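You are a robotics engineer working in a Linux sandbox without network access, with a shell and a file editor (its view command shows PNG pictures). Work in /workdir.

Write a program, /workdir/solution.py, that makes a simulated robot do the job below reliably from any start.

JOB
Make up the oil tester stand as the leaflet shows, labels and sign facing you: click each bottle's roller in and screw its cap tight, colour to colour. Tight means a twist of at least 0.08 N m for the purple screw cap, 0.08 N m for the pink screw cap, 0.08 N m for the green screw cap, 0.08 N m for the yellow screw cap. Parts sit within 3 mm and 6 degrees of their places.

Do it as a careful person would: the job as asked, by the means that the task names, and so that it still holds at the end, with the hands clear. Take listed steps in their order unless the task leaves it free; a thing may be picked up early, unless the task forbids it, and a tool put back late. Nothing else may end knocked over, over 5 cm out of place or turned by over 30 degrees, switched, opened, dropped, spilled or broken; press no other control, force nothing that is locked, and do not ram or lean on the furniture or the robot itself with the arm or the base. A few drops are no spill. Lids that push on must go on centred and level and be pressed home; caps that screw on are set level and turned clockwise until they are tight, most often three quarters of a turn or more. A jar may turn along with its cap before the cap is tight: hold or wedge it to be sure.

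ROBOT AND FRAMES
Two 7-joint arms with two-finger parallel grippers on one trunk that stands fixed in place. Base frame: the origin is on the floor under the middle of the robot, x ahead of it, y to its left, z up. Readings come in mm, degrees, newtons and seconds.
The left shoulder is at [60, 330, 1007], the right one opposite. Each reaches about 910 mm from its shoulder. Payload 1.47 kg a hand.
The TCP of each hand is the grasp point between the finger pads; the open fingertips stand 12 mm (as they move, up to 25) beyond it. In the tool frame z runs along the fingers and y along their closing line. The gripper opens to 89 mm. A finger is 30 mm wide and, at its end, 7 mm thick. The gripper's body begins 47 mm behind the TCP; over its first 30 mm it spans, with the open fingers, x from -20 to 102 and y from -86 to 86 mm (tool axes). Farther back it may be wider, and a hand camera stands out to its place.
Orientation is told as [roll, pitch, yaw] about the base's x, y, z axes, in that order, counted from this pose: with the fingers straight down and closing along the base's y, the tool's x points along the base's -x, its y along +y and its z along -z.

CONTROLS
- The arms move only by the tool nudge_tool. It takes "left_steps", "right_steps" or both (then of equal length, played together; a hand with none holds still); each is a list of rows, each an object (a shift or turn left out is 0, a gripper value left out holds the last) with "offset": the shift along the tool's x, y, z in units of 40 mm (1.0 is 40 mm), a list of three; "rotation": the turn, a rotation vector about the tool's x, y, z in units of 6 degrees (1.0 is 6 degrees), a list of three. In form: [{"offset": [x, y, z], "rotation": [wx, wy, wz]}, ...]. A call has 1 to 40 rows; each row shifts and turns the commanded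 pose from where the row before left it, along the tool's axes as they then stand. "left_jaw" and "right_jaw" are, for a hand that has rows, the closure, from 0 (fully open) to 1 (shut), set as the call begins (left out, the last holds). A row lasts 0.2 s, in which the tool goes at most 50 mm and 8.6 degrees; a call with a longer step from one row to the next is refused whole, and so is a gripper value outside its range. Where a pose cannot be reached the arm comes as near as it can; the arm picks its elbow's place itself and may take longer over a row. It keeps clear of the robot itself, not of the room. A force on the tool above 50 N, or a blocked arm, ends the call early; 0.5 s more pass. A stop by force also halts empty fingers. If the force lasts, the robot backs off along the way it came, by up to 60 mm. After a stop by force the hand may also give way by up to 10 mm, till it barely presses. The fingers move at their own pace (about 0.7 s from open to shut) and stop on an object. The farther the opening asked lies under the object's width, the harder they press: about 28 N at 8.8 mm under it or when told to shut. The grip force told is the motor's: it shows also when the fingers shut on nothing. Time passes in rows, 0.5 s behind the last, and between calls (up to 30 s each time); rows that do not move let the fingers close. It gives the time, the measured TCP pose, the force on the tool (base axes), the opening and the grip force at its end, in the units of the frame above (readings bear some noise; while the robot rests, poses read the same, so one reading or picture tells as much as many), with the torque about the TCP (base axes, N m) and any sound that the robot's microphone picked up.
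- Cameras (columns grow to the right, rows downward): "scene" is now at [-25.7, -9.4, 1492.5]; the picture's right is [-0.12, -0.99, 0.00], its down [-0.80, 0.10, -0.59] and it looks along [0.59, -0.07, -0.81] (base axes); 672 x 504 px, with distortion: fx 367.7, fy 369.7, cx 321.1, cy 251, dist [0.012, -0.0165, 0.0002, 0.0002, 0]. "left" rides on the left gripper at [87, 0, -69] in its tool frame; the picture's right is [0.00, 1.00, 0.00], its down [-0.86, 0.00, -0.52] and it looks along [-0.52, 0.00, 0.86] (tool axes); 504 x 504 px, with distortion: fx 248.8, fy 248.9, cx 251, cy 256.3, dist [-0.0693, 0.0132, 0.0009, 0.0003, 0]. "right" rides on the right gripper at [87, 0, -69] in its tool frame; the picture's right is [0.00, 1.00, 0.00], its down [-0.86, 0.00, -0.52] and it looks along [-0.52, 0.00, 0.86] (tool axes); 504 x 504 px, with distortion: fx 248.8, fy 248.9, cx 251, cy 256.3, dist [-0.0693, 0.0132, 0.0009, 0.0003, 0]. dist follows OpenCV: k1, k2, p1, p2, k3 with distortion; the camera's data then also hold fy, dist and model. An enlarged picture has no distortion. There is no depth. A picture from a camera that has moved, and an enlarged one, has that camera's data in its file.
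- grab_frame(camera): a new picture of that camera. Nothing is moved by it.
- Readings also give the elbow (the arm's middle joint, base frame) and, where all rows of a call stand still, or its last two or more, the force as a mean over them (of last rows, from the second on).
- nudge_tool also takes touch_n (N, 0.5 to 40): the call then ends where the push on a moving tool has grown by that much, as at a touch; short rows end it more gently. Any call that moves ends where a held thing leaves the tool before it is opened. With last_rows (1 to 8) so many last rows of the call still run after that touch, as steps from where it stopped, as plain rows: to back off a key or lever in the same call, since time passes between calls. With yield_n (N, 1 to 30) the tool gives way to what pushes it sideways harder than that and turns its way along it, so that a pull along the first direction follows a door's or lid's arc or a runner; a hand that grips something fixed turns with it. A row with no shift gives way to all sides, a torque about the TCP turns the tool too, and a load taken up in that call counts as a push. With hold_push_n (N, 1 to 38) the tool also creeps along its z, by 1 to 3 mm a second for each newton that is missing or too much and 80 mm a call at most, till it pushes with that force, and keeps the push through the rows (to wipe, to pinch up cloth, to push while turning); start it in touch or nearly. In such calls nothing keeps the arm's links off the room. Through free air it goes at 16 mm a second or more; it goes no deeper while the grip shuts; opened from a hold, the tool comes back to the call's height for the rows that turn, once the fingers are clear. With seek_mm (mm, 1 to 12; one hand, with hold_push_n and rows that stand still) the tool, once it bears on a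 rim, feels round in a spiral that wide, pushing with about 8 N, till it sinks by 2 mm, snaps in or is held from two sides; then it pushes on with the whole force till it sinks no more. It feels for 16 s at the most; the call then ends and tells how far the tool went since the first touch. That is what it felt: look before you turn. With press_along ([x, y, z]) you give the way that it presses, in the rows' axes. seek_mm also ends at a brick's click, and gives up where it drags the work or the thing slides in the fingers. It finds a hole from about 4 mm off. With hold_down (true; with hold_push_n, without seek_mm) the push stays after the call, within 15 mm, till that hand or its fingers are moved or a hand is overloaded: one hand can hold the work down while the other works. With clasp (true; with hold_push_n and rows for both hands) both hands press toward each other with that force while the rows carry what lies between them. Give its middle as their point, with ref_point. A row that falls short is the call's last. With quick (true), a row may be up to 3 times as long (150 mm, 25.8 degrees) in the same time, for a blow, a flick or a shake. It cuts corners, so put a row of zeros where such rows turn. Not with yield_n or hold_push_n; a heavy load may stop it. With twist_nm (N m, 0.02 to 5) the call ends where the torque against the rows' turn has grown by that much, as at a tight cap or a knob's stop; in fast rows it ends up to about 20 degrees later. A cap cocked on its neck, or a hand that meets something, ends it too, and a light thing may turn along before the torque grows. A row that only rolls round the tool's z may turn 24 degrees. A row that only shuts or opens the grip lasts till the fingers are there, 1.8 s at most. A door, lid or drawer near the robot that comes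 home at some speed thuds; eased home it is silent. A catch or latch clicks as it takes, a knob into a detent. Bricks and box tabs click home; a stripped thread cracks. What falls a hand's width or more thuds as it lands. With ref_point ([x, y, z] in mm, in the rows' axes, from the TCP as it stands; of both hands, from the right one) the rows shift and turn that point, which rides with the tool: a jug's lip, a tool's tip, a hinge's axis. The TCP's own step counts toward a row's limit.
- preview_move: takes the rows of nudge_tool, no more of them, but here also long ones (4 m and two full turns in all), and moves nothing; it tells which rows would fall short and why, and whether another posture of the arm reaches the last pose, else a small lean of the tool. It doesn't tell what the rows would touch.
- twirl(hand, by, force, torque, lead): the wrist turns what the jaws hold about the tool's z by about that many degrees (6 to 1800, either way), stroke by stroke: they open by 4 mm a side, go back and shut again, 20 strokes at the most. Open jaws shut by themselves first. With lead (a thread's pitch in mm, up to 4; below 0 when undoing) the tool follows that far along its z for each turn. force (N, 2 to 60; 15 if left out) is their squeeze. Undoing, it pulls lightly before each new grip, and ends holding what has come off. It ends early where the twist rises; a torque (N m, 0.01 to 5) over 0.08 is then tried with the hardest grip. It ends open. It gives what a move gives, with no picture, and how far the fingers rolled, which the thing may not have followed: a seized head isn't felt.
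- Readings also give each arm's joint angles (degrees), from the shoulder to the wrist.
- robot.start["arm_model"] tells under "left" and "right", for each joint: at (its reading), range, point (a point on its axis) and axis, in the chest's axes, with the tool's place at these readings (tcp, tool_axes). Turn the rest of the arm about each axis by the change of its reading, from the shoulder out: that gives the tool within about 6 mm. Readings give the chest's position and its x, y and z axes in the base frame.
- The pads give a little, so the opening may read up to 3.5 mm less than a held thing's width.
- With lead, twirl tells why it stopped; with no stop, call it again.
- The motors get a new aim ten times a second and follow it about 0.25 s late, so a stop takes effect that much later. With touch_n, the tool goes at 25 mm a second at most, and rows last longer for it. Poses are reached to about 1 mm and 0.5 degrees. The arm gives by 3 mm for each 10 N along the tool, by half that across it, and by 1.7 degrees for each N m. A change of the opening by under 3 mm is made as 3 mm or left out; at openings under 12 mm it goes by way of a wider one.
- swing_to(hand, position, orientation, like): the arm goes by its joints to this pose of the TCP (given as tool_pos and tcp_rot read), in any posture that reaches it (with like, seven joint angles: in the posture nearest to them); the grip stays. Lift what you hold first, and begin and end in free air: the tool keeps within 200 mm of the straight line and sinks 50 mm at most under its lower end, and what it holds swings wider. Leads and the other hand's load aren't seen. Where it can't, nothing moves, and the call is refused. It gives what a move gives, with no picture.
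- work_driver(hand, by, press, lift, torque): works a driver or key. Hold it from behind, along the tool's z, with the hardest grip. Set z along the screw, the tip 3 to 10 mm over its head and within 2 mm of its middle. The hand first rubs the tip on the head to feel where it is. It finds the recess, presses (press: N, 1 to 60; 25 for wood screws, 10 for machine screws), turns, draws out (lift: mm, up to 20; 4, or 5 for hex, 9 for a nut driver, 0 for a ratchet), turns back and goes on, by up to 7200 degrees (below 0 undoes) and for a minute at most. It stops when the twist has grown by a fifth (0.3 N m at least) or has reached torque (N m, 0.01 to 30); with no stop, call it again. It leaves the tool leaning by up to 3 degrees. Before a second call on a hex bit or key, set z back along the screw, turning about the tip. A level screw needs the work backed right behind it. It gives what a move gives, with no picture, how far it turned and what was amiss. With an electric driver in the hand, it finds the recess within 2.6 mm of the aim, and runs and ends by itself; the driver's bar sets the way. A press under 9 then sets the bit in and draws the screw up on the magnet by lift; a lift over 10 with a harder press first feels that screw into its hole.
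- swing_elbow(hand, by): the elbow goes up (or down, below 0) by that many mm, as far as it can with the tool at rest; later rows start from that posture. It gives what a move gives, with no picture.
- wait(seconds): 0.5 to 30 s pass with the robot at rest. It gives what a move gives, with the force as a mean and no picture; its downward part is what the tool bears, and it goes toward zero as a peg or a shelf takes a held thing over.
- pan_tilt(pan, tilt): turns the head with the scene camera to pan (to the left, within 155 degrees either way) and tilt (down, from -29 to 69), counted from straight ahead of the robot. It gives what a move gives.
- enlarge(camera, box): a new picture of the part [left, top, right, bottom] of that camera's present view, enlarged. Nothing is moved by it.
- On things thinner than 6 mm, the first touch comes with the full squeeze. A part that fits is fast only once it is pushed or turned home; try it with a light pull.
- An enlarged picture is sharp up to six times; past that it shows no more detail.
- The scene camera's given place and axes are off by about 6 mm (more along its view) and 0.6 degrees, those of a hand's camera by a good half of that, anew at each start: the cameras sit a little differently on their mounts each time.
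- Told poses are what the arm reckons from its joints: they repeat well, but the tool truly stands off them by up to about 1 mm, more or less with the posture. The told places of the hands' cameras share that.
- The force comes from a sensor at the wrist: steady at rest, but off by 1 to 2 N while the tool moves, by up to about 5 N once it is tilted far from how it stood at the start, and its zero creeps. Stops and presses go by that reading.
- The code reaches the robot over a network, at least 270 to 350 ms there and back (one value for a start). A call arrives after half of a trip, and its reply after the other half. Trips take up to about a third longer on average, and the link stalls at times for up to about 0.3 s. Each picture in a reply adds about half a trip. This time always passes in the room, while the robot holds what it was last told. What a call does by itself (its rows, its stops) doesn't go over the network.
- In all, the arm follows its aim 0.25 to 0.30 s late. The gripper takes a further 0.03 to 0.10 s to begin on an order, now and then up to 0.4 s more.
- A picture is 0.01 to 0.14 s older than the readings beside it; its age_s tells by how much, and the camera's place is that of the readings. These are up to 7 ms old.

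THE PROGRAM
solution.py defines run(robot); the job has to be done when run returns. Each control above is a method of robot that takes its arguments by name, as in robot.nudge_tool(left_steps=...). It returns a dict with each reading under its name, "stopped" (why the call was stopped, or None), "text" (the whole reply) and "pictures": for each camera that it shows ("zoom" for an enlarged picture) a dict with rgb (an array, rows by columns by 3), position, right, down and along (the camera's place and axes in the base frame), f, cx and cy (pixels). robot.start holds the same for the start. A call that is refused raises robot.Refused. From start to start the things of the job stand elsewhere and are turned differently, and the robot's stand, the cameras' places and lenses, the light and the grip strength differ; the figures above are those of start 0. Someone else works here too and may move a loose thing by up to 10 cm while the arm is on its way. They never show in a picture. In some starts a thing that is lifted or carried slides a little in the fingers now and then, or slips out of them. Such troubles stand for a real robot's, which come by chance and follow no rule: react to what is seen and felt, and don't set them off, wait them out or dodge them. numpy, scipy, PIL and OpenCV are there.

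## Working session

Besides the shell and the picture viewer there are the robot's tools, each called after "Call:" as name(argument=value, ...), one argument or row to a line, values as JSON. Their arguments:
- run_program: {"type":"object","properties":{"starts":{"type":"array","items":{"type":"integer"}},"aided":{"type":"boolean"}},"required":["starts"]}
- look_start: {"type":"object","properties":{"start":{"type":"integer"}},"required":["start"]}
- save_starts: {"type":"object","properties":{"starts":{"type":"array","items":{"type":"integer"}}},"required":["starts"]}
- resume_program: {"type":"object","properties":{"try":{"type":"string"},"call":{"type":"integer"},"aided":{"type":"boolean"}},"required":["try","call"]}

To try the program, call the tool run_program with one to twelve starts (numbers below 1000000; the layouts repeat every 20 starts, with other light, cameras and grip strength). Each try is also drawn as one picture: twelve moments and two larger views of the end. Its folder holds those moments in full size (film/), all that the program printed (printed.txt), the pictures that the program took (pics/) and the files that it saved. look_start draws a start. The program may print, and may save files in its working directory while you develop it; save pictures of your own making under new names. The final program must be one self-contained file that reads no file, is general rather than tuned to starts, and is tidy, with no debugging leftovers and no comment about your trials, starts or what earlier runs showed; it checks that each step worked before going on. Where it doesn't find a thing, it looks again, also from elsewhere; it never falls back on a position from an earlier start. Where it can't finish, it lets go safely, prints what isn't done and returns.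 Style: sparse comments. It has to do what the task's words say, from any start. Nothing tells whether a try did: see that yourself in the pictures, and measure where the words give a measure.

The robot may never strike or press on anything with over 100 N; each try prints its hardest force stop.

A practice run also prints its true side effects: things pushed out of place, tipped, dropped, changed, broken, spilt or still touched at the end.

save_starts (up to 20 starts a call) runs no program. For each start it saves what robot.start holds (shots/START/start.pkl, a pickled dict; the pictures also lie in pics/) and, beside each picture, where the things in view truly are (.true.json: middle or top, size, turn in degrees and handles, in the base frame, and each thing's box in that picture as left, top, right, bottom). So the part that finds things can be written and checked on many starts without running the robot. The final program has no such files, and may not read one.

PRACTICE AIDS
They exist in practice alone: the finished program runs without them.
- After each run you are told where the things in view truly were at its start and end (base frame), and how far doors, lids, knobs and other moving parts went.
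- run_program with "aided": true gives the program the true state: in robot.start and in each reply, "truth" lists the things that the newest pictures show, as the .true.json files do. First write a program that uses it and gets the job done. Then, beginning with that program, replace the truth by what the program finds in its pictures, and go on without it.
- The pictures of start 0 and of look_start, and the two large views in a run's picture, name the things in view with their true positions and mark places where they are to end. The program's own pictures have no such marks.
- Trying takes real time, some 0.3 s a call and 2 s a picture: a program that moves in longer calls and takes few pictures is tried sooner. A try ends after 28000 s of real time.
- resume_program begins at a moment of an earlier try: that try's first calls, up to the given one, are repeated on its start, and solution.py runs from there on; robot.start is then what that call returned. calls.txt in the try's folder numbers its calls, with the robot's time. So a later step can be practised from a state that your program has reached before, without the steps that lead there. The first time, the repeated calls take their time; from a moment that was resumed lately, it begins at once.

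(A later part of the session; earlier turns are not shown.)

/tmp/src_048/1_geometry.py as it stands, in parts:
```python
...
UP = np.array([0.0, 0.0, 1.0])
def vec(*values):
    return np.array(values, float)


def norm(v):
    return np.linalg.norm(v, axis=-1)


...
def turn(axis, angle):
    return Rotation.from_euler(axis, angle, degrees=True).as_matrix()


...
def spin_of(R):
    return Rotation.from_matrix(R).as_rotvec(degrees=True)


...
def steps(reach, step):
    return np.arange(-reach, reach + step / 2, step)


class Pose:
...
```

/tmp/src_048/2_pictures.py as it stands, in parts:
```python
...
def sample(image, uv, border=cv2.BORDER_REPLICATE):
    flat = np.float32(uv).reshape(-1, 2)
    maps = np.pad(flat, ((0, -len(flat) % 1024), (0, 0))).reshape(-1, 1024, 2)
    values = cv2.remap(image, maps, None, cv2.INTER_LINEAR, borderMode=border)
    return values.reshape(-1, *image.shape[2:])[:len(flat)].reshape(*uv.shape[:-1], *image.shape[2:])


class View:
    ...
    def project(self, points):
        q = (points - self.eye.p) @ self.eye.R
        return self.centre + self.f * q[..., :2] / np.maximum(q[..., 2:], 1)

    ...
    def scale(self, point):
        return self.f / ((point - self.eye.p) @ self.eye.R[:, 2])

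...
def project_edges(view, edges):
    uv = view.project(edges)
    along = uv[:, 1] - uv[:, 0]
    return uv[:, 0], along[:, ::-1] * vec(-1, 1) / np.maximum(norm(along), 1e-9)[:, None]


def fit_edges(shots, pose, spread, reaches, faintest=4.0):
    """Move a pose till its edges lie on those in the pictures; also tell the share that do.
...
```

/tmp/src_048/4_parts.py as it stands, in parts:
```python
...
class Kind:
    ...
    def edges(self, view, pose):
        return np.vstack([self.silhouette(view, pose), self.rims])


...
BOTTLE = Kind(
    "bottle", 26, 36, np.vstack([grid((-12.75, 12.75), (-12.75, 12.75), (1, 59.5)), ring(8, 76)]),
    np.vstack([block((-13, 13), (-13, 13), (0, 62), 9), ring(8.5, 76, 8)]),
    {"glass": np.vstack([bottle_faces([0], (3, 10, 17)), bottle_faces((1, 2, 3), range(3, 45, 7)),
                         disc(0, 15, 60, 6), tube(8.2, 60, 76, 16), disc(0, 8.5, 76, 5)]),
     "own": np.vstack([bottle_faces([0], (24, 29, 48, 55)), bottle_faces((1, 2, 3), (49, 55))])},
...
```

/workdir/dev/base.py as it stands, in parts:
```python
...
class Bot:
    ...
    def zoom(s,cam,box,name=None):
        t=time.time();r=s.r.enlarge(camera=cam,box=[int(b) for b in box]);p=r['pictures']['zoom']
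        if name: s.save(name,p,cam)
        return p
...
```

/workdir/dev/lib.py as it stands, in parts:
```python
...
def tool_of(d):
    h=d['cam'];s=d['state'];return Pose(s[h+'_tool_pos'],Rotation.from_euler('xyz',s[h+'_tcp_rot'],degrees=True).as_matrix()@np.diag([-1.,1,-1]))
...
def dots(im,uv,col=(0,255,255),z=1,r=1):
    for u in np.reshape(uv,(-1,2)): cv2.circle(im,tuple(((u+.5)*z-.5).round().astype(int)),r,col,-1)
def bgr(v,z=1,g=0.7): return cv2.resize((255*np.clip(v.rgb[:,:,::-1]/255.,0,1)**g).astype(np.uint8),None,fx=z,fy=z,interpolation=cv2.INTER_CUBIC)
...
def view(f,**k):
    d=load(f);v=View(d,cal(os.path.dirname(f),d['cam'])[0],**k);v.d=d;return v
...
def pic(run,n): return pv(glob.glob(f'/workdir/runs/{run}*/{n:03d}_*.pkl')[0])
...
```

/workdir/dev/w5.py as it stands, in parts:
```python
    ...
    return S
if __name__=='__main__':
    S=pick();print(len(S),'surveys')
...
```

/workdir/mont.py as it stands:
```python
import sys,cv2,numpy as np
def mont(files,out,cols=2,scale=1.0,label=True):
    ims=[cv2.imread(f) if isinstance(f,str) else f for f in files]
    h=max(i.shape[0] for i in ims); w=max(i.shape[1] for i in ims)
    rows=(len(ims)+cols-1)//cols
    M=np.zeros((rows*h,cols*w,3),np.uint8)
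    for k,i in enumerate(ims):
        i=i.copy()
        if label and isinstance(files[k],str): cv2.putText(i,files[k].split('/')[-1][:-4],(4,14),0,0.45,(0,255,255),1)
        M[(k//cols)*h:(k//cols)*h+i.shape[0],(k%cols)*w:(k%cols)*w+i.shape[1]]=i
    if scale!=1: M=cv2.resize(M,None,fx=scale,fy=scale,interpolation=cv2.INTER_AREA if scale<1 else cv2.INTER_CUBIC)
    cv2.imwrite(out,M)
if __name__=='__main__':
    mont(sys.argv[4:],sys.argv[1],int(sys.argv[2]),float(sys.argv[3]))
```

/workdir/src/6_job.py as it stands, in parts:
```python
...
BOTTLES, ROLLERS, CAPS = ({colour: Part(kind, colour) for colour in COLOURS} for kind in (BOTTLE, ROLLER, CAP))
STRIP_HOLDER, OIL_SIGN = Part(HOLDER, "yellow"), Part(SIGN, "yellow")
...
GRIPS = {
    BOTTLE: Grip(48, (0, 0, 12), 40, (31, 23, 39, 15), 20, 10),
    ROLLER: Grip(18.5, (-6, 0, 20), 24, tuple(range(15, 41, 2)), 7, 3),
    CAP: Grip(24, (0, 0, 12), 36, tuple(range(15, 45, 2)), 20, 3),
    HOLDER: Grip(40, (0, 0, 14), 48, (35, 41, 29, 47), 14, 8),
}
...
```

View /tmp/a.png

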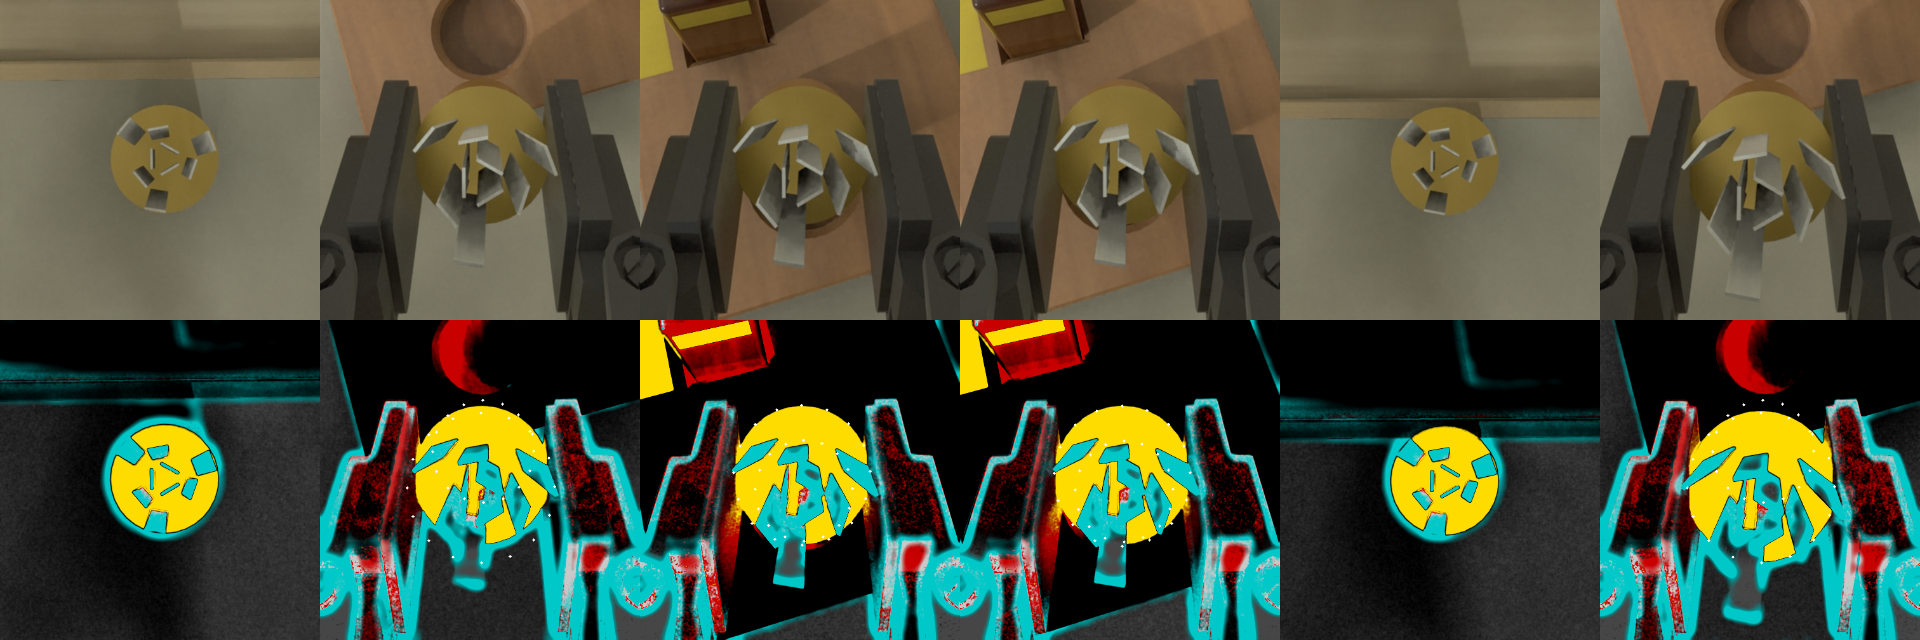

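```bash
cd /workdir; ls dev
```

```text
base.py
c1.py
c2.py
c3.py
c4.py
c5.py
c6.py
cal.pkl
cal2.pkl
creep.py
e1.py
e2.py
e3.py
e4.py
e5.py
e6.py
e7.py
e8.py
e8h.py
e9.py
edit.py
ev.py
fing.pkl
h2.py
hist.py
hooks.py
kin.py
lib.py
m1.py
mc.py
s1.py
s2.py
s3.py
s4.py
sab.py
sab2.py
src_034
t1.py
t10.py
t2.py
t3.py
t4.py
t5.py
t6.py
t7.py
t8.py
t9.py
u1.py
u2.py
u3.py
u4.py
u5.py
v1.py
v2.py
v3.py
v4.py
v5.py
vis0.py
w1.py
w2.py
w3.py
w4.py
w5.py
w6.py
w7.py
w8.py
w9.py
x1.py
x2.py
x3.py
x4.py
x5.py
x6.py
x7.py
x8.py
y1.py
y2.py
y3.py
```

```bash
cd /workdir/dev; cat > y4.py <<'E'
from lib import *
import re
# list all slides detected in dev runs
for f in sorted(glob.glob('/workdir/runs/0[345]*/log.txt')):
    tag=''
    for l in open(f):
        if l.startswith('=='): tag=l.split(' t ')[0][3:]
        if 'follow_slide' in l:
            m=re.findall(r'P\[([^\]]*)\] yaw\S+ axis\[([^\]]*)\]',l)
            if len(m)==2:
                (p,a),(q,b)=[[np.array(x.split(),float) for x in k] for k in m]
                if norm(p-q)>3: print(f.split('/')[3],tag,l.split()[2],'shift',p-q,'swing %.0f'%(np.degrees(np.arctan2(a[0],-a[2])-np.arctan2(b[0],-b[2]))), 'ax',b)
            else: print(f.split('/')[3],tag,l.split()[2],'None')
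E
python y4.py
```

```text
031_start0 pink bottle p28 shift [  2.6  -1.  -15.4] swing -357 ax [ 0.1  0.1 57.3]
031_start16 yellow roller p88 shift [-1.4  0.7 -4.3] swing 1 ax [-0.2 -0.2 57.3]
031_start2 purple roller p44 shift [-1.6  0.3 -3.9] swing -359 ax [ 0.   0.4 57.3]
031_start2 purple cap p112 shift [-0.1  0.8  5.3] swing -360 ax [ 0.   0.1 57.3]
031_start8 yellow bottle p50 shift [-1.5  0.  -5.1] swing 360 ax [-0.2  0.1 57.3]
031_start9 pink bottle p25 shift [-1.2  0.3 -3.8] swing -1 ax [ 0.1  0.3 57.3]
032_start2 purple bottle p19 shift [-0.9  0.1 -5.5] swing 359 ax [-0.1 -0.2 57.3]
032_start2 pink bottle p26 shift [-1.   0.1 -7.1] swing 0 ax [ 0.4  0.2 57.3]
032_start2 yellow bottle p103 shift [  0.7   1.8 -14. ] swing -359 ax [ 0.2 -0.3 57.3]
033_start8 green bottle p33 shift [-7.5  0.  12.4] swing 0 ax [ 29.5   0.  -49.1]
033_start8 green bottle p42 shift [-6.5  0.  -4.2] swing 7 ax [ 29.5   0.  -49.1]
034_start27 yellow bottle p38 shift [ 5.5 -0.1  1.8] swing -6 ax [ 29.5  -0.  -49.1]
034_start33 purple bottle p19 shift [-1.   0.  17.9] swing -11 ax [ 29.5   0.  -49.1]
038_start52 pink bottle p26 shift [-2.1 -0.   3.6] swing -1 ax [ 29.5  -0.  -49.1]
038_start56 purple bottle p19 shift [-3.6  0.  17. ] swing -4 ax [ 29.5   0.  -49.1]
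042_start60 yellow bottle p112 shift [-1.5  0.   2.8] swing -0 ax [ 29.5  -0.  -49.1]
044_start65 yellow bottle p47 shift [-1.7 -0.1  2.9] swing -1 ax [ 29.5   0.  -49.1]
044_start68 purple bottle p20 shift [-1.1  0.   3.7] swing -1 ax [ 29.5  -0.  -49.1]
044_start71 yellow bottle p56 shift [-1.2 -0.1  3.1] swing -1 ax [ 29.5  -0.  -49.1]
044_start73 yellow bottle p45 shift [-24.1   0.   11.3] swing 12 ax [ 29.5   0.  -49.1]
045_start82 yellow bottle p62 shift [3.3 0.  0.2] swing -3 ax [ 29.5   0.  -49.1]
046_start86 pink bottle p37 shift [-0.6 -0.  24.5] swing -18 ax [ 29.5  -0.  -49.1]
046_start87 pink roller p92 shift [-3.2 -0.2  2.4] swing -1 ax [ 16.8   0.  -54.8]
047_start84 pink roller p119 shift [-2.2  0.   2.8] swing -4 ax [ 16.8   0.  -54.8]
047_start86 green bottle p61 shift [-7.8  0.  13.9] swing 0 ax [ 29.5   0.  -49.1]
047_start86 pink roller p92 shift [-1.  0.  3.] swing -1 ax [ 16.8   0.  -54.8]
049_start96 purple bottle p21 shift [-7.1  0.  14. ] swing 0 ax [ 29.5   0.  -49.1]
049_start97 purple roller p58 None
050_start94 green cap p97 None
050_start97 pink bottle p29 shift [-1.2 -0.   3.5] swing -0 ax [ 29.5  -0.  -49.1]
050_start97 yellow bottle p45 shift [-20.9  -0.1  18.8] swing 7 ax [ 29.5   0.  -49.1]
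051_start100 holder p106 shift [-14.3   0.   -1.7] swing 16 ax [ 32.9   0.  -46.9]
051_start102 purple bottle p29 shift [-1.5  0.   2.7] swing 0 ax [ 29.5   0.  -49.1]
051_start103 yellow cap p98 None
051_start104 yellow bottle p52 shift [-2.2  0.   2.5] swing 1 ax [ 29.5  -0.  -49.1]
051_start110 green bottle p36 shift [-1.7 -0.1  2.8] swing -0 ax [ 29.5   0.  -49.1]
```

```bash
cd /workdir/dev; cat > y5.py <<'E'
from lib import *
def cands(view, part, held, grip, down):
    kind, found = part.kind, []
    usual = len(kind.edges(view, held))
    slides = [drop * turn("y", slant) @ down for drop in range(0, int(0.9 * kind.middle), 3)
              for slant in ((0, -7.5, 7.5) if drop > 6 else [0])]
    for slide, swing in product(slides, steps(24, 4 if kind is BOTTLE else 8)):
        guess = Pose(grip + slide, turn("y", swing)) @ Pose(-grip) @ held
        pose, share = fit_edges([(view, view.tone, kind.edges)], guess, vec(2, 0.7, 2.5, 0, 3, 0), (1.2, 0.8, 0.5, 0.4))
        uv, normals = project_edges(view, pose(kind.edges(view, pose)))
        normals *= 0.3 * view.scale(pose(kind.middle * UP))
        contrast = np.tanh(norm(sample(view.tone, uv + normals) - sample(view.tone, uv - normals)) / 20)
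        score = (contrast - 0.4).sum() / usual
        shift = pose(kind.middle * UP) - held(kind.middle * UP)
        found.append((score,share,spin_of(pose.R@held.R.T)[1],shift@down,len(uv),contrast.mean(),pose))
    return sorted(found,key=lambda f:-f[0])
if __name__=='__main__':
  ims=[]
  for run,n,part in (('051_start100',106,STRIP_HOLDER),('051_start103',98,CAPS['yellow']),('050_start94',97,CAPS['green'])):
    v=pic(run,n); v.eye=Pose(*v.d['mount'])@Pose(*v.d['corr']); h=Pose(*v.d['held'])
    F=cands(v,part,h,vec(*GRIPS[part.kind].ref),-UP@tool_of(v.d).R); seen=set()
    for f in F:
        k=round(f[2]/4)
        if k not in seen: seen.add(k); print(np.array(f[:6]))
    print()
    for f in (F[0],next(f for f in F if abs(f[2])<4)):
        im=bgr(v); dots(im,v.project(f[-1](part.kind.edges(v,f[-1])[:,0]))); ims.append(im)
  cv2.imwrite('/tmp/a.png',np.vstack([np.hstack(ims[::2]),np.hstack(ims[1::2])]))
E
python y5.py
```

```text
[  0.39   0.84 -16.37   7.81 144.     0.81]
[  0.39   0.84  -3.41   8.54 147.     0.8 ]
[  0.38   0.84  -6.52   8.75 144.     0.79]
[  0.35   0.8  -19.94   7.09 148.     0.76]
[  0.35   0.76  -0.82   8.31 148.     0.75]
[  0.24   0.59   4.12   7.49 152.     0.64]
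[  0.14   0.47 -22.63  14.21 150.     0.54]
[  0.11   0.44  14.27  11.48 160.     0.5 ]
[  0.11   0.42   7.34  12.9  154.     0.5 ]
[  0.1    0.37  23.09  12.59 166.     0.49]
[ -0.11   0.21  26.97  13.62 165.     0.3 ]

[  0.39   0.69  -3.8   -6.5  124.     0.8 ]
[  0.36   0.61   3.85  -3.14 129.     0.76]
[  0.31   0.63  -8.69  -4.23 121.     0.73]
[  0.26   0.52 -13.54  -4.79 119.     0.68]
[  0.19   0.46  -1.6    1.57 126.     0.59]
[  0.16   0.36  21.95  -0.84 132.     0.55]
[  0.09   0.35 -18.03  10.52 116.     0.5 ]
[  0.08   0.38 -14.7    6.7  116.     0.49]
[  0.05   0.33  13.7    3.83 130.     0.45]
[  0.03   0.31  14.04   5.11 129.     0.43]
[  0.02   0.3  -24.21  11.57 112.     0.43]
[  0.     0.3    7.56   7.52 128.     0.4 ]
[ -0.     0.3   24.2   11.12 130.     0.4 ]
[ -0.03   0.21  27.97   8.38 132.     0.37]

[  0.13   0.43  -1.77  -0.94 125.     0.53]
[  0.09   0.46 -25.    10.32 112.     0.51]
[  0.09   0.4   -8.44   2.3  122.     0.49]
[  0.07   0.35  -4.07   2.27 124.     0.47]
[  0.07   0.36  15.01  -0.69 129.     0.47]
[  0.06   0.36 -19.33   7.44 114.     0.46]
[  0.06   0.36 -13.99   5.23 116.     0.46]
[  0.04   0.34 -15.7    8.04 116.     0.44]
[  0.04   0.31  23.6    2.64 131.     0.44]
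[  0.04   0.28  20.99   0.03 130.     0.43]
[  0.02   0.33   4.71   0.14 128.     0.42]
[ -0.02   0.28  13.73   3.13 130.     0.38]
[ -0.06   0.22   6.19   5.06 128.     0.34]
[ -0.1    0.27  26.22  11.09 132.     0.3 ]
```

View /tmp/a.png

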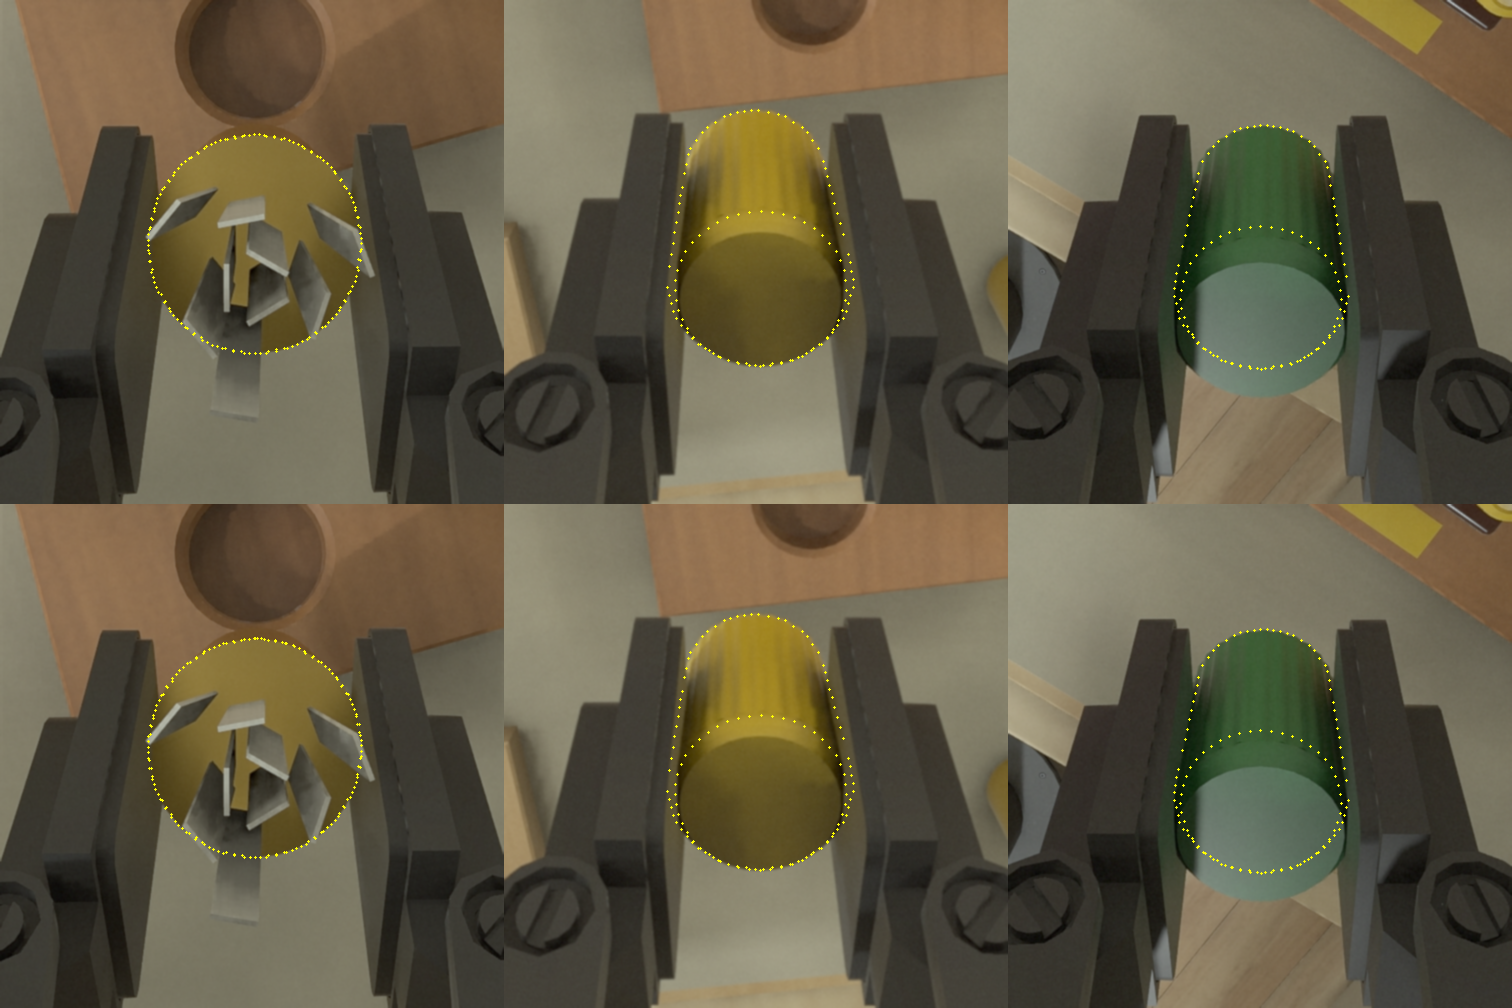

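```bash
cd /workdir; grep -n -B8 -A6 "can't reach" runs/051_start108/log.txt | cut -c1-200 | head -40; grep "yellow-bottle" runs/051_start108/moves.txt | cut -c1-190 | head -24; echo; grep " l sign " runs/051_start101/moves.txt | cut -c1-190 | head -22
```

```text
58-  fit c161 p42 None 
59-== yellow bottle t 330.5 stand P[738.1   9.  778.7] yaw-0.0 axis[ 0.   0.  57.3]
60-  survey c167 p44  {'yeB': [736, 295, 750], 'siS': [810, 254, 752], 'piC': [666, 220, 750], 'grC': [666, 290, 750], 'puR': [602, 225, 753], 'yeR': [603, 280, 754], 'hoH': [801, -234, 749], 'puC': [
61-  label_mark c169 p45 0.9396804 
62-  find_label c169 p45 P[735.6 294.6 749.7] yaw28.0 axis[ 0.   0.  57.3] 
63-  locate c169 p45 P[735.6 294.6 749.7] yaw28.0 axis[ 0.   0.  57.3] 
64-  choose c169 p45 plan left h48 pick[28. 31.] place[-0.1 31. ] spot[720.1 -50.2 758.7] open40 
65-  pinpoint c171 p46 P[735.6 294.8 749.7] yaw27.2 axis[ 0.   0.  57.3] 
66:  fit SETBACK the left arm can't reach
67-   c184 t380 l [711.3, 171.0, 921.3] [0.0, 30.6, -162.4] F [-0.7, -0.5, -0.5] w 0.0 stopped in row 14 (left hand): the held thing left the tool; the comma 
68-== yellow bottle t 385.6 stand P[738.2   8.8 778.7] yaw-0.1 axis[ 0.   0.  57.3]
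69-  survey c191 p48  {'yeB': [666, 188, 761, 'L'], 'siS': [810, 254, 752], 'piC': [651, 232, 750], 'grC': [666, 290, 750], 'puR': [602, 225, 753], 'yeR': [603, 280, 754], 'hoH': [801, -234, 749], 'pu
70-  locate c191 p48 P[666.2 187.9 761.5] yaw-42.0 axis[38.3 42.6  0. ] 
71-  choose c191 p48 plan left h48 pick[48. 10.  0.] place[-90.  10.] spot[626.1 136.4 761.7] open41.50000000000006 
72-  pinpoint c193 p49 P[666.9 187.4 761.5] yaw-40.6 axis[37.3 43.5  0. ] 
c162 l yellow-bottle park<survey<locate<fit [560.7 331.1 999.6] [ 0 15  0] S420 J [ 22  -6 -21 123  -4  48   3] E [  82  341 1304] w 88.9
c163 l yellow-bottle unfold<park<survey<locate<fit [ 559.6  329.8 1000.2] [ 0 15  0] S419 J [  1  -6  -1 123   0  48   0] E [  81  330 1304] w 88.9
c164 l yellow-bottle move<travel<look_down<survey<locate [554.4 160.2 944.3] [ 0 31  0] S357 J [  5  -3  15 136 -26  20  42] E [  93  314 1302] w 88.9
c166 l yellow-bottle move<travel<look_down<survey<locate [554.2 319.7 944.4] [ 0 31  0] S323 J [  4  -9  -4 144  -2  14   3] E [  66  333 1305] w 88.9
c168 l yellow-bottle move<travel<look_down<find_label<locate [574.1 228.2 924.8] [ 0 31  0] S347 J [  3  -1   7 138 -21  14  30] E [ 106  321 1301] w 88.9
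c170 l yellow-bottle move<travel<take<fit [702.4 275.1 899.1] [28 31  0] S479 J [  8  24   0 106 -37  30  65] E [ 224  307 1254] w 69.8
c172 l yellow-bottle move<take<fit [729.9 291.2 855.7] [27 31  0] S497 J [  7  32  -2 101 -38  25  65] E [ 259  307 1228] w 40.0
c173 l yellow-bottle settle<take<fit [729.8 292.4 855.8] [27 31  0] S497 J [  7  32  -2 101 -38  25  65] E [ 258  308 1228] w 40.0
c174 l yellow-bottle settle<take<fit [730.7 290.8 855.5] [27 31  0] S498 J [  7  32  -2 101 -38  25  65] E [ 259  307 1227] w 40.0
c175 l yellow-bottle settle<take<fit [729.7 293.4 855.9] [27 31  0] S496 J [  7  32  -2 101 -38  25  64] E [ 258  308 1228] w 40.0
c176 l yellow-bottle lower<take<fit [729.8 292.8 808.6] [27 31  0] S496 J [  9  37  -5 101 -41  20  69] E [ 277  300 1209] w 40.0
c177 l yellow-bottle settle<take<fit [729.9 291.5 807.1] [27 31  0] S496 J [  9  37  -5 101 -41  20  69] E [ 278  300 1208] w 40.0
c178 l yellow-bottle settle<take<fit [730.9 292.8 808.4] [27 31  0] S497 J [  9  37  -5 101 -41  20  69] E [ 278  300 1208] w 40.0
c179 l yellow-bottle settle<take<fit [729.9 291.7 808.4] [27 31  0] S496 J [  9  37  -5 101 -41  20  69] E [ 277  300 1208] w 40.0
c180 l yellow-bottle set_width<close_on<take<fit [730.  291.6 808.3] [27 31  0] S496 J [  9  37  -5 101 -41  20  69] E [ 277  300 1208] w 25.9
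c181 l yellow-bottle move<rise<fit [729.9 291.3 824.1] [27 31  0] S496 J [  9  36  -4 101 -40  22  68] E [ 271  302 1215] w 25.9
c182 l yellow-bottle move<travel<fit [681.3 -51.  869.1] [ 0 31  0] S556 J [ 28  42   9  83 -41  35  63] E [ 263  214 1191] w 25.9
c183 l yellow-bottle move<travel<fit [681.6 -51.1 869. ] [ 0 31  0] S556 J [ 28  42   9  83 -41  35  62] E [ 263  214 1191] w 25.9
c184 l yellow-bottle move<travel<set_down<back_out [711.3 171.  921.3] [18 31  0] S507 J [ 12  26   6  99 -36  34  60] E [ 232  288 1247] w 0.0
c185 l yellow-bottle set_width<let_go<back_out<<module> [711.5 171.5 921.4] [18 31  0] S507 J [ 12  26   6  99 -36  34  60] E [ 232  288 1246] w 11.9
c186 l yellow-bottle park<back_out<<module><_run_code [ 559.5  329.8 1000.1] [ 0 15  0] S418 J [ -8  -6   8 123   1  48  -1] E [  81  326 1304] w 11.9
c187 l yellow-bottle unfold<park<back_out<<module><_run_code [560.  330.  999.9] [ 0 15  0] S419 J [ -1  -6   1 123   0  48   0] E [  82  330 1304] w 11.9
c188 l yellow-bottle move<travel<look_down<survey<locate [554.2 159.9 944.9] [ 0 31  0] S357 J [  3  -3  17 136 -28  21  44] E [  93  313 1302] w 88.9
c190 l yellow-bottle move<travel<look_down<survey<locate [554.6 320.  944.5] [ 0 31  0] S322 J [  3  -9  -2 144  -4  14   4] E [  66  331 1305] w 88.9

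c668 l sign move<travel<look_down<survey<locate [553.5 160.2 944. ] [ 0 31  0] S355 J [ 11  -3   9 136 -28  20  44] E [  93  315 1302] w 88.6
c670 l sign move<travel<look_down<survey<locate [553.5 320.  944.6] [ 0 31  0] S321 J [ 10  -9  -9 144  -6  14   6] E [  65  337 1305] w 88.6
c672 l sign move<travel<face_sign<put_up_sign [657.5 248.3 910.7] [ 2 60  0] S354 J [ -14   15   22  122 -145   19  147] E [ 183  340 1278] w 88.6
c674 l sign move<travel<put_up_sign [803.5 236.8 925.3] [-90  45  12] S641 J [-26  83  90  38 -43  77 -86] E [ 344  412 1041] w 20.2
c675 l sign settle<put_up_sign [803.5 237.8 925.5] [-90  45  12] S641 J [-26  83  90  38 -43  77 -86] E [ 344  412 1041] w 20.2
c676 l sign settle<put_up_sign [803.4 236.5 925.5] [-90  45  12] S641 J [-26  83  90  38 -43  77 -86] E [ 344  411 1041] w 20.2
c677 l sign settle<put_up_sign [803.2 237.8 925.5] [-90  45  12] S641 J [-26  83  90  38 -43  77 -86] E [ 344  412 1041] w 20.2
c678 l sign lower<put_up_sign [803.7 238.  889.9] [-90  45  12] S638 J [-28  86  88  42 -43  73 -87] E [ 343  421 1026] w 20.2
c679 l sign set_width<close_on<put_up_sign [802.8 237.9 890.3] [-90  45  11] S638 J [-28  86  88  42 -43  74 -87] E [ 343  420 1026] w 4.0
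c680 l sign put_up_sign [800.8 238.5 915.8] [-90  45  12] S637 J [-28  84  88  42 -42  74 -86] E [ 341  423 1038] w 2.2
c681 l sign move<put_up_sign [782.6 237.9 950.3] [-90  45   5] S647 J [-21  80  87  29 -38  87 -83] E [ 348  387 1056] w 2.2
c682 l sign move<travel<put_up_sign [767.   18.5 949.9] [-90  45   5] S639 J [ -9  77  77  41 -33  67 -69] E [ 352  324 1063] w 2.2
c687 l sign move<seat<put_up_sign [764.1  18.4 925.6] [-90  45   5] S633 J [-12  79  80  46 -37  64 -68] E [ 354  340 1052] w 2.2
c688 l sign settle<seat<put_up_sign [764.3  19.4 926.1] [-90  45   5] S633 J [-12  79  80  46 -37  64 -68] E [ 354  341 1053] w 2.2
c689 l sign settle<seat<put_up_sign [762.5  20.2 925.7] [-90  45   5] S631 J [-13  79  80  48 -37  64 -68] E [ 354  345 1053] w 2.2
c690 l sign settle<seat<put_up_sign [763.8  19.5 925.5] [-90  45   5] S633 J [-12  79  80  47 -37  64 -68] E [ 354  342 1053] w 2.2
c691 l sign lower<seat<put_up_sign [765.5  19.4 902.8] [-90  45   5] S632 J [-12  81  79  48 -37  62 -69] E [ 355  342 1044] w 2.2
c692 l sign set_width<let_go<put_up_sign [765.9  19.5 903.6] [-90  45   5] S632 J [-12  81  79  47 -37  62 -69] E [ 355  342 1044] w 20.2
c693 l sign move<rise<put_up_sign [765.2  19.1 953.1] [-90  45   5] S638 J [-10  77  79  42 -35  67 -68] E [ 352  328 1063] w 20.2
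c694 l sign move<travel<face_sign<straighten_sign<put_up_sign [625.6  36.3 923.9] [ 0 60  0] S403 J [ 93  46 -60 124  36 -14  19] E [  94   99 1192] w 88.9
c696 l sign move<travel<straighten_sign<put_up_sign [776.7 103.3 932.9] [-90  55   1] S642 J [-17  86  93  38 -38  76 -75] E [ 355  365 1029] w 33.8
c697 l sign settle<straighten_sign<put_up_sign [776.8 104.4 932.7] [-90  55   1] S642 J [-17  86  93  38 -38  76 -75] E [ 355  366 1029] w 33.8
```

```bash
cd /workdir; cp solution.py /tmp/solution_051dev.py; cat > solution.py <<'E'
def run(robot):
    r = robot.wait(seconds=0.5)
    print({k: v for k, v in r.items() if k.startswith('left')})
    robot.enlarge(camera='left', box=[100, 100, 404, 404])
    robot.pan_tilt(pan=0, tilt=45)
    robot.enlarge(camera='scene', box=[280, 200, 420, 305])
E
```

```text
(no output)
```

Call:
resume_program(
  try="051_start108",
  call=183,
)

```text
start 108: the program ran to its end; ended at 380 s after 4 calls; force stops 0; side effects: oils bottle3 is still touched; picture: runs/052_start108/film.png
truly, at the start (base frame, mm): calm blend bottle middle [732.0, -200.0, 787.0], turned -76.0 degrees; love blend bottle middle [735.0, -275.0, 787.0], turned -112.0 degrees; luck blend bottle middle [732.0, 220.0, 787.0], turned -99.0 degrees; joy blend bottle middle [735.0, 295.0, 787.0], turned -63.0 degrees; oil sign middle [809.0, 255.0, 813.0], turned -90.0 degrees; scent strip holder middle [802.0, -235.0, 788.0], turned 0.0 degrees; purple roller middle [602.0, 225.0, 764.0], turned 0.0 degrees; purple screw cap middle [665.0, -270.0, 766.0], turned 0.0 degrees; pink roller middle [602.0, -260.0, 764.0], turned 0.0 degrees; pink screw cap middle [665.0, 220.0, 766.0], turned 0.0 degrees; green roller middle [602.0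, -205.0, 764.0], turned 0.0 degrees; green screw cap middle [665.0, 290.0, 766.0], turned 0.0 degrees; yellow roller middle [602.0, 280.0, 764.0], turned 0.0 degrees; yellow screw cap middle [665.0, -200.0, 766.0], turned 0.0 degrees; door middle [0.0, -672.0, 999.0], turned to 0.0 degrees (shut 0.0, open 100.0)
truly, at the end (base frame, mm): calm blend bottle middle [719.0, 125.0, 797.0], turned -90.0 degrees; love blend bottle middle [720.0, 67.0, 797.0], turned -90.0 degrees; luck blend bottle middle [720.0, 9.0, 797.0], turned -90.0 degrees; joy blend bottle middle [688.0, -51.0, 817.0], turned -90.0 degrees; oil sign middle [810.0, 255.0, 813.0], turned -90.0 degrees; scent strip holder middle [802.0, -235.0, 788.0], turned 0.0 degrees; purple roller middle [602.0, 225.0, 764.0], turned 0.0 degrees; purple screw cap middle [665.0, -270.0, 766.0], turned 0.0 degrees; pink roller middle [602.0, -260.0, 764.0], turned 0.0 degrees; pink screw cap middle [665.0, 220.0, 766.0], turned 0.0 degrees; green roller middle [602.0, -205.0, 764.0], turned 0.0 degrees; green screw cap middle [665.0, 290.0, 766.0], turned 0.0 degrees; yellow roller middle [602.0, 280.0, 764.0], turned 0.0 degrees; yellow screw cap middle [665.0, -200.0, 766.0], turned 0.0 degrees; tester stand middle [737.0, 10.0, 764.0], turned -90.0 degrees; oil work board middle [702.0, 10.0, 753.0], turned -90.0 degrees
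truly, parts that move: door turns from 0 (shut) to 100 (open) degrees: 0 at the start, 0 to 0 on the way, 0 at the end
{'left_tool_pos': [681.8, -51.3, 869.1], 'left_tcp_rot': [0.3, 31.2, 179.8], 'left_force': [-3.0, 0.6, 7.3], 'left_mean force': [-3.26, 0.83, 7.43], 'left_torque': [0.18, -0.08, 0.03], 'left_gripper_width': 25.9, 'left_grip_force': 27.6, 'left_joint angles': [27.8, 41.8, 9.0, 82.9, -40.8, 35.0, 62.6], 'left_elbow': [263.1, 214.0, 1190.9]}
```

```bash
cd /workdir; cp /tmp/solution_051dev.py solution.py; ls runs/052_start108/pics; python - <<'E'
import cv2,glob,numpy as np
f=sorted(glob.glob('/workdir/runs/052_start108/pics/*zoom.png'))[-2:]
ims=[cv2.imread(x) for x in f]
cv2.imwrite('/tmp/a.png',np.hstack([cv2.resize(i,(i.shape[1]*504//i.shape[0],504)) for i in ims]))
E
```

```text
223_zoom.json
223_zoom.png
225_zoom.json
225_zoom.png
```

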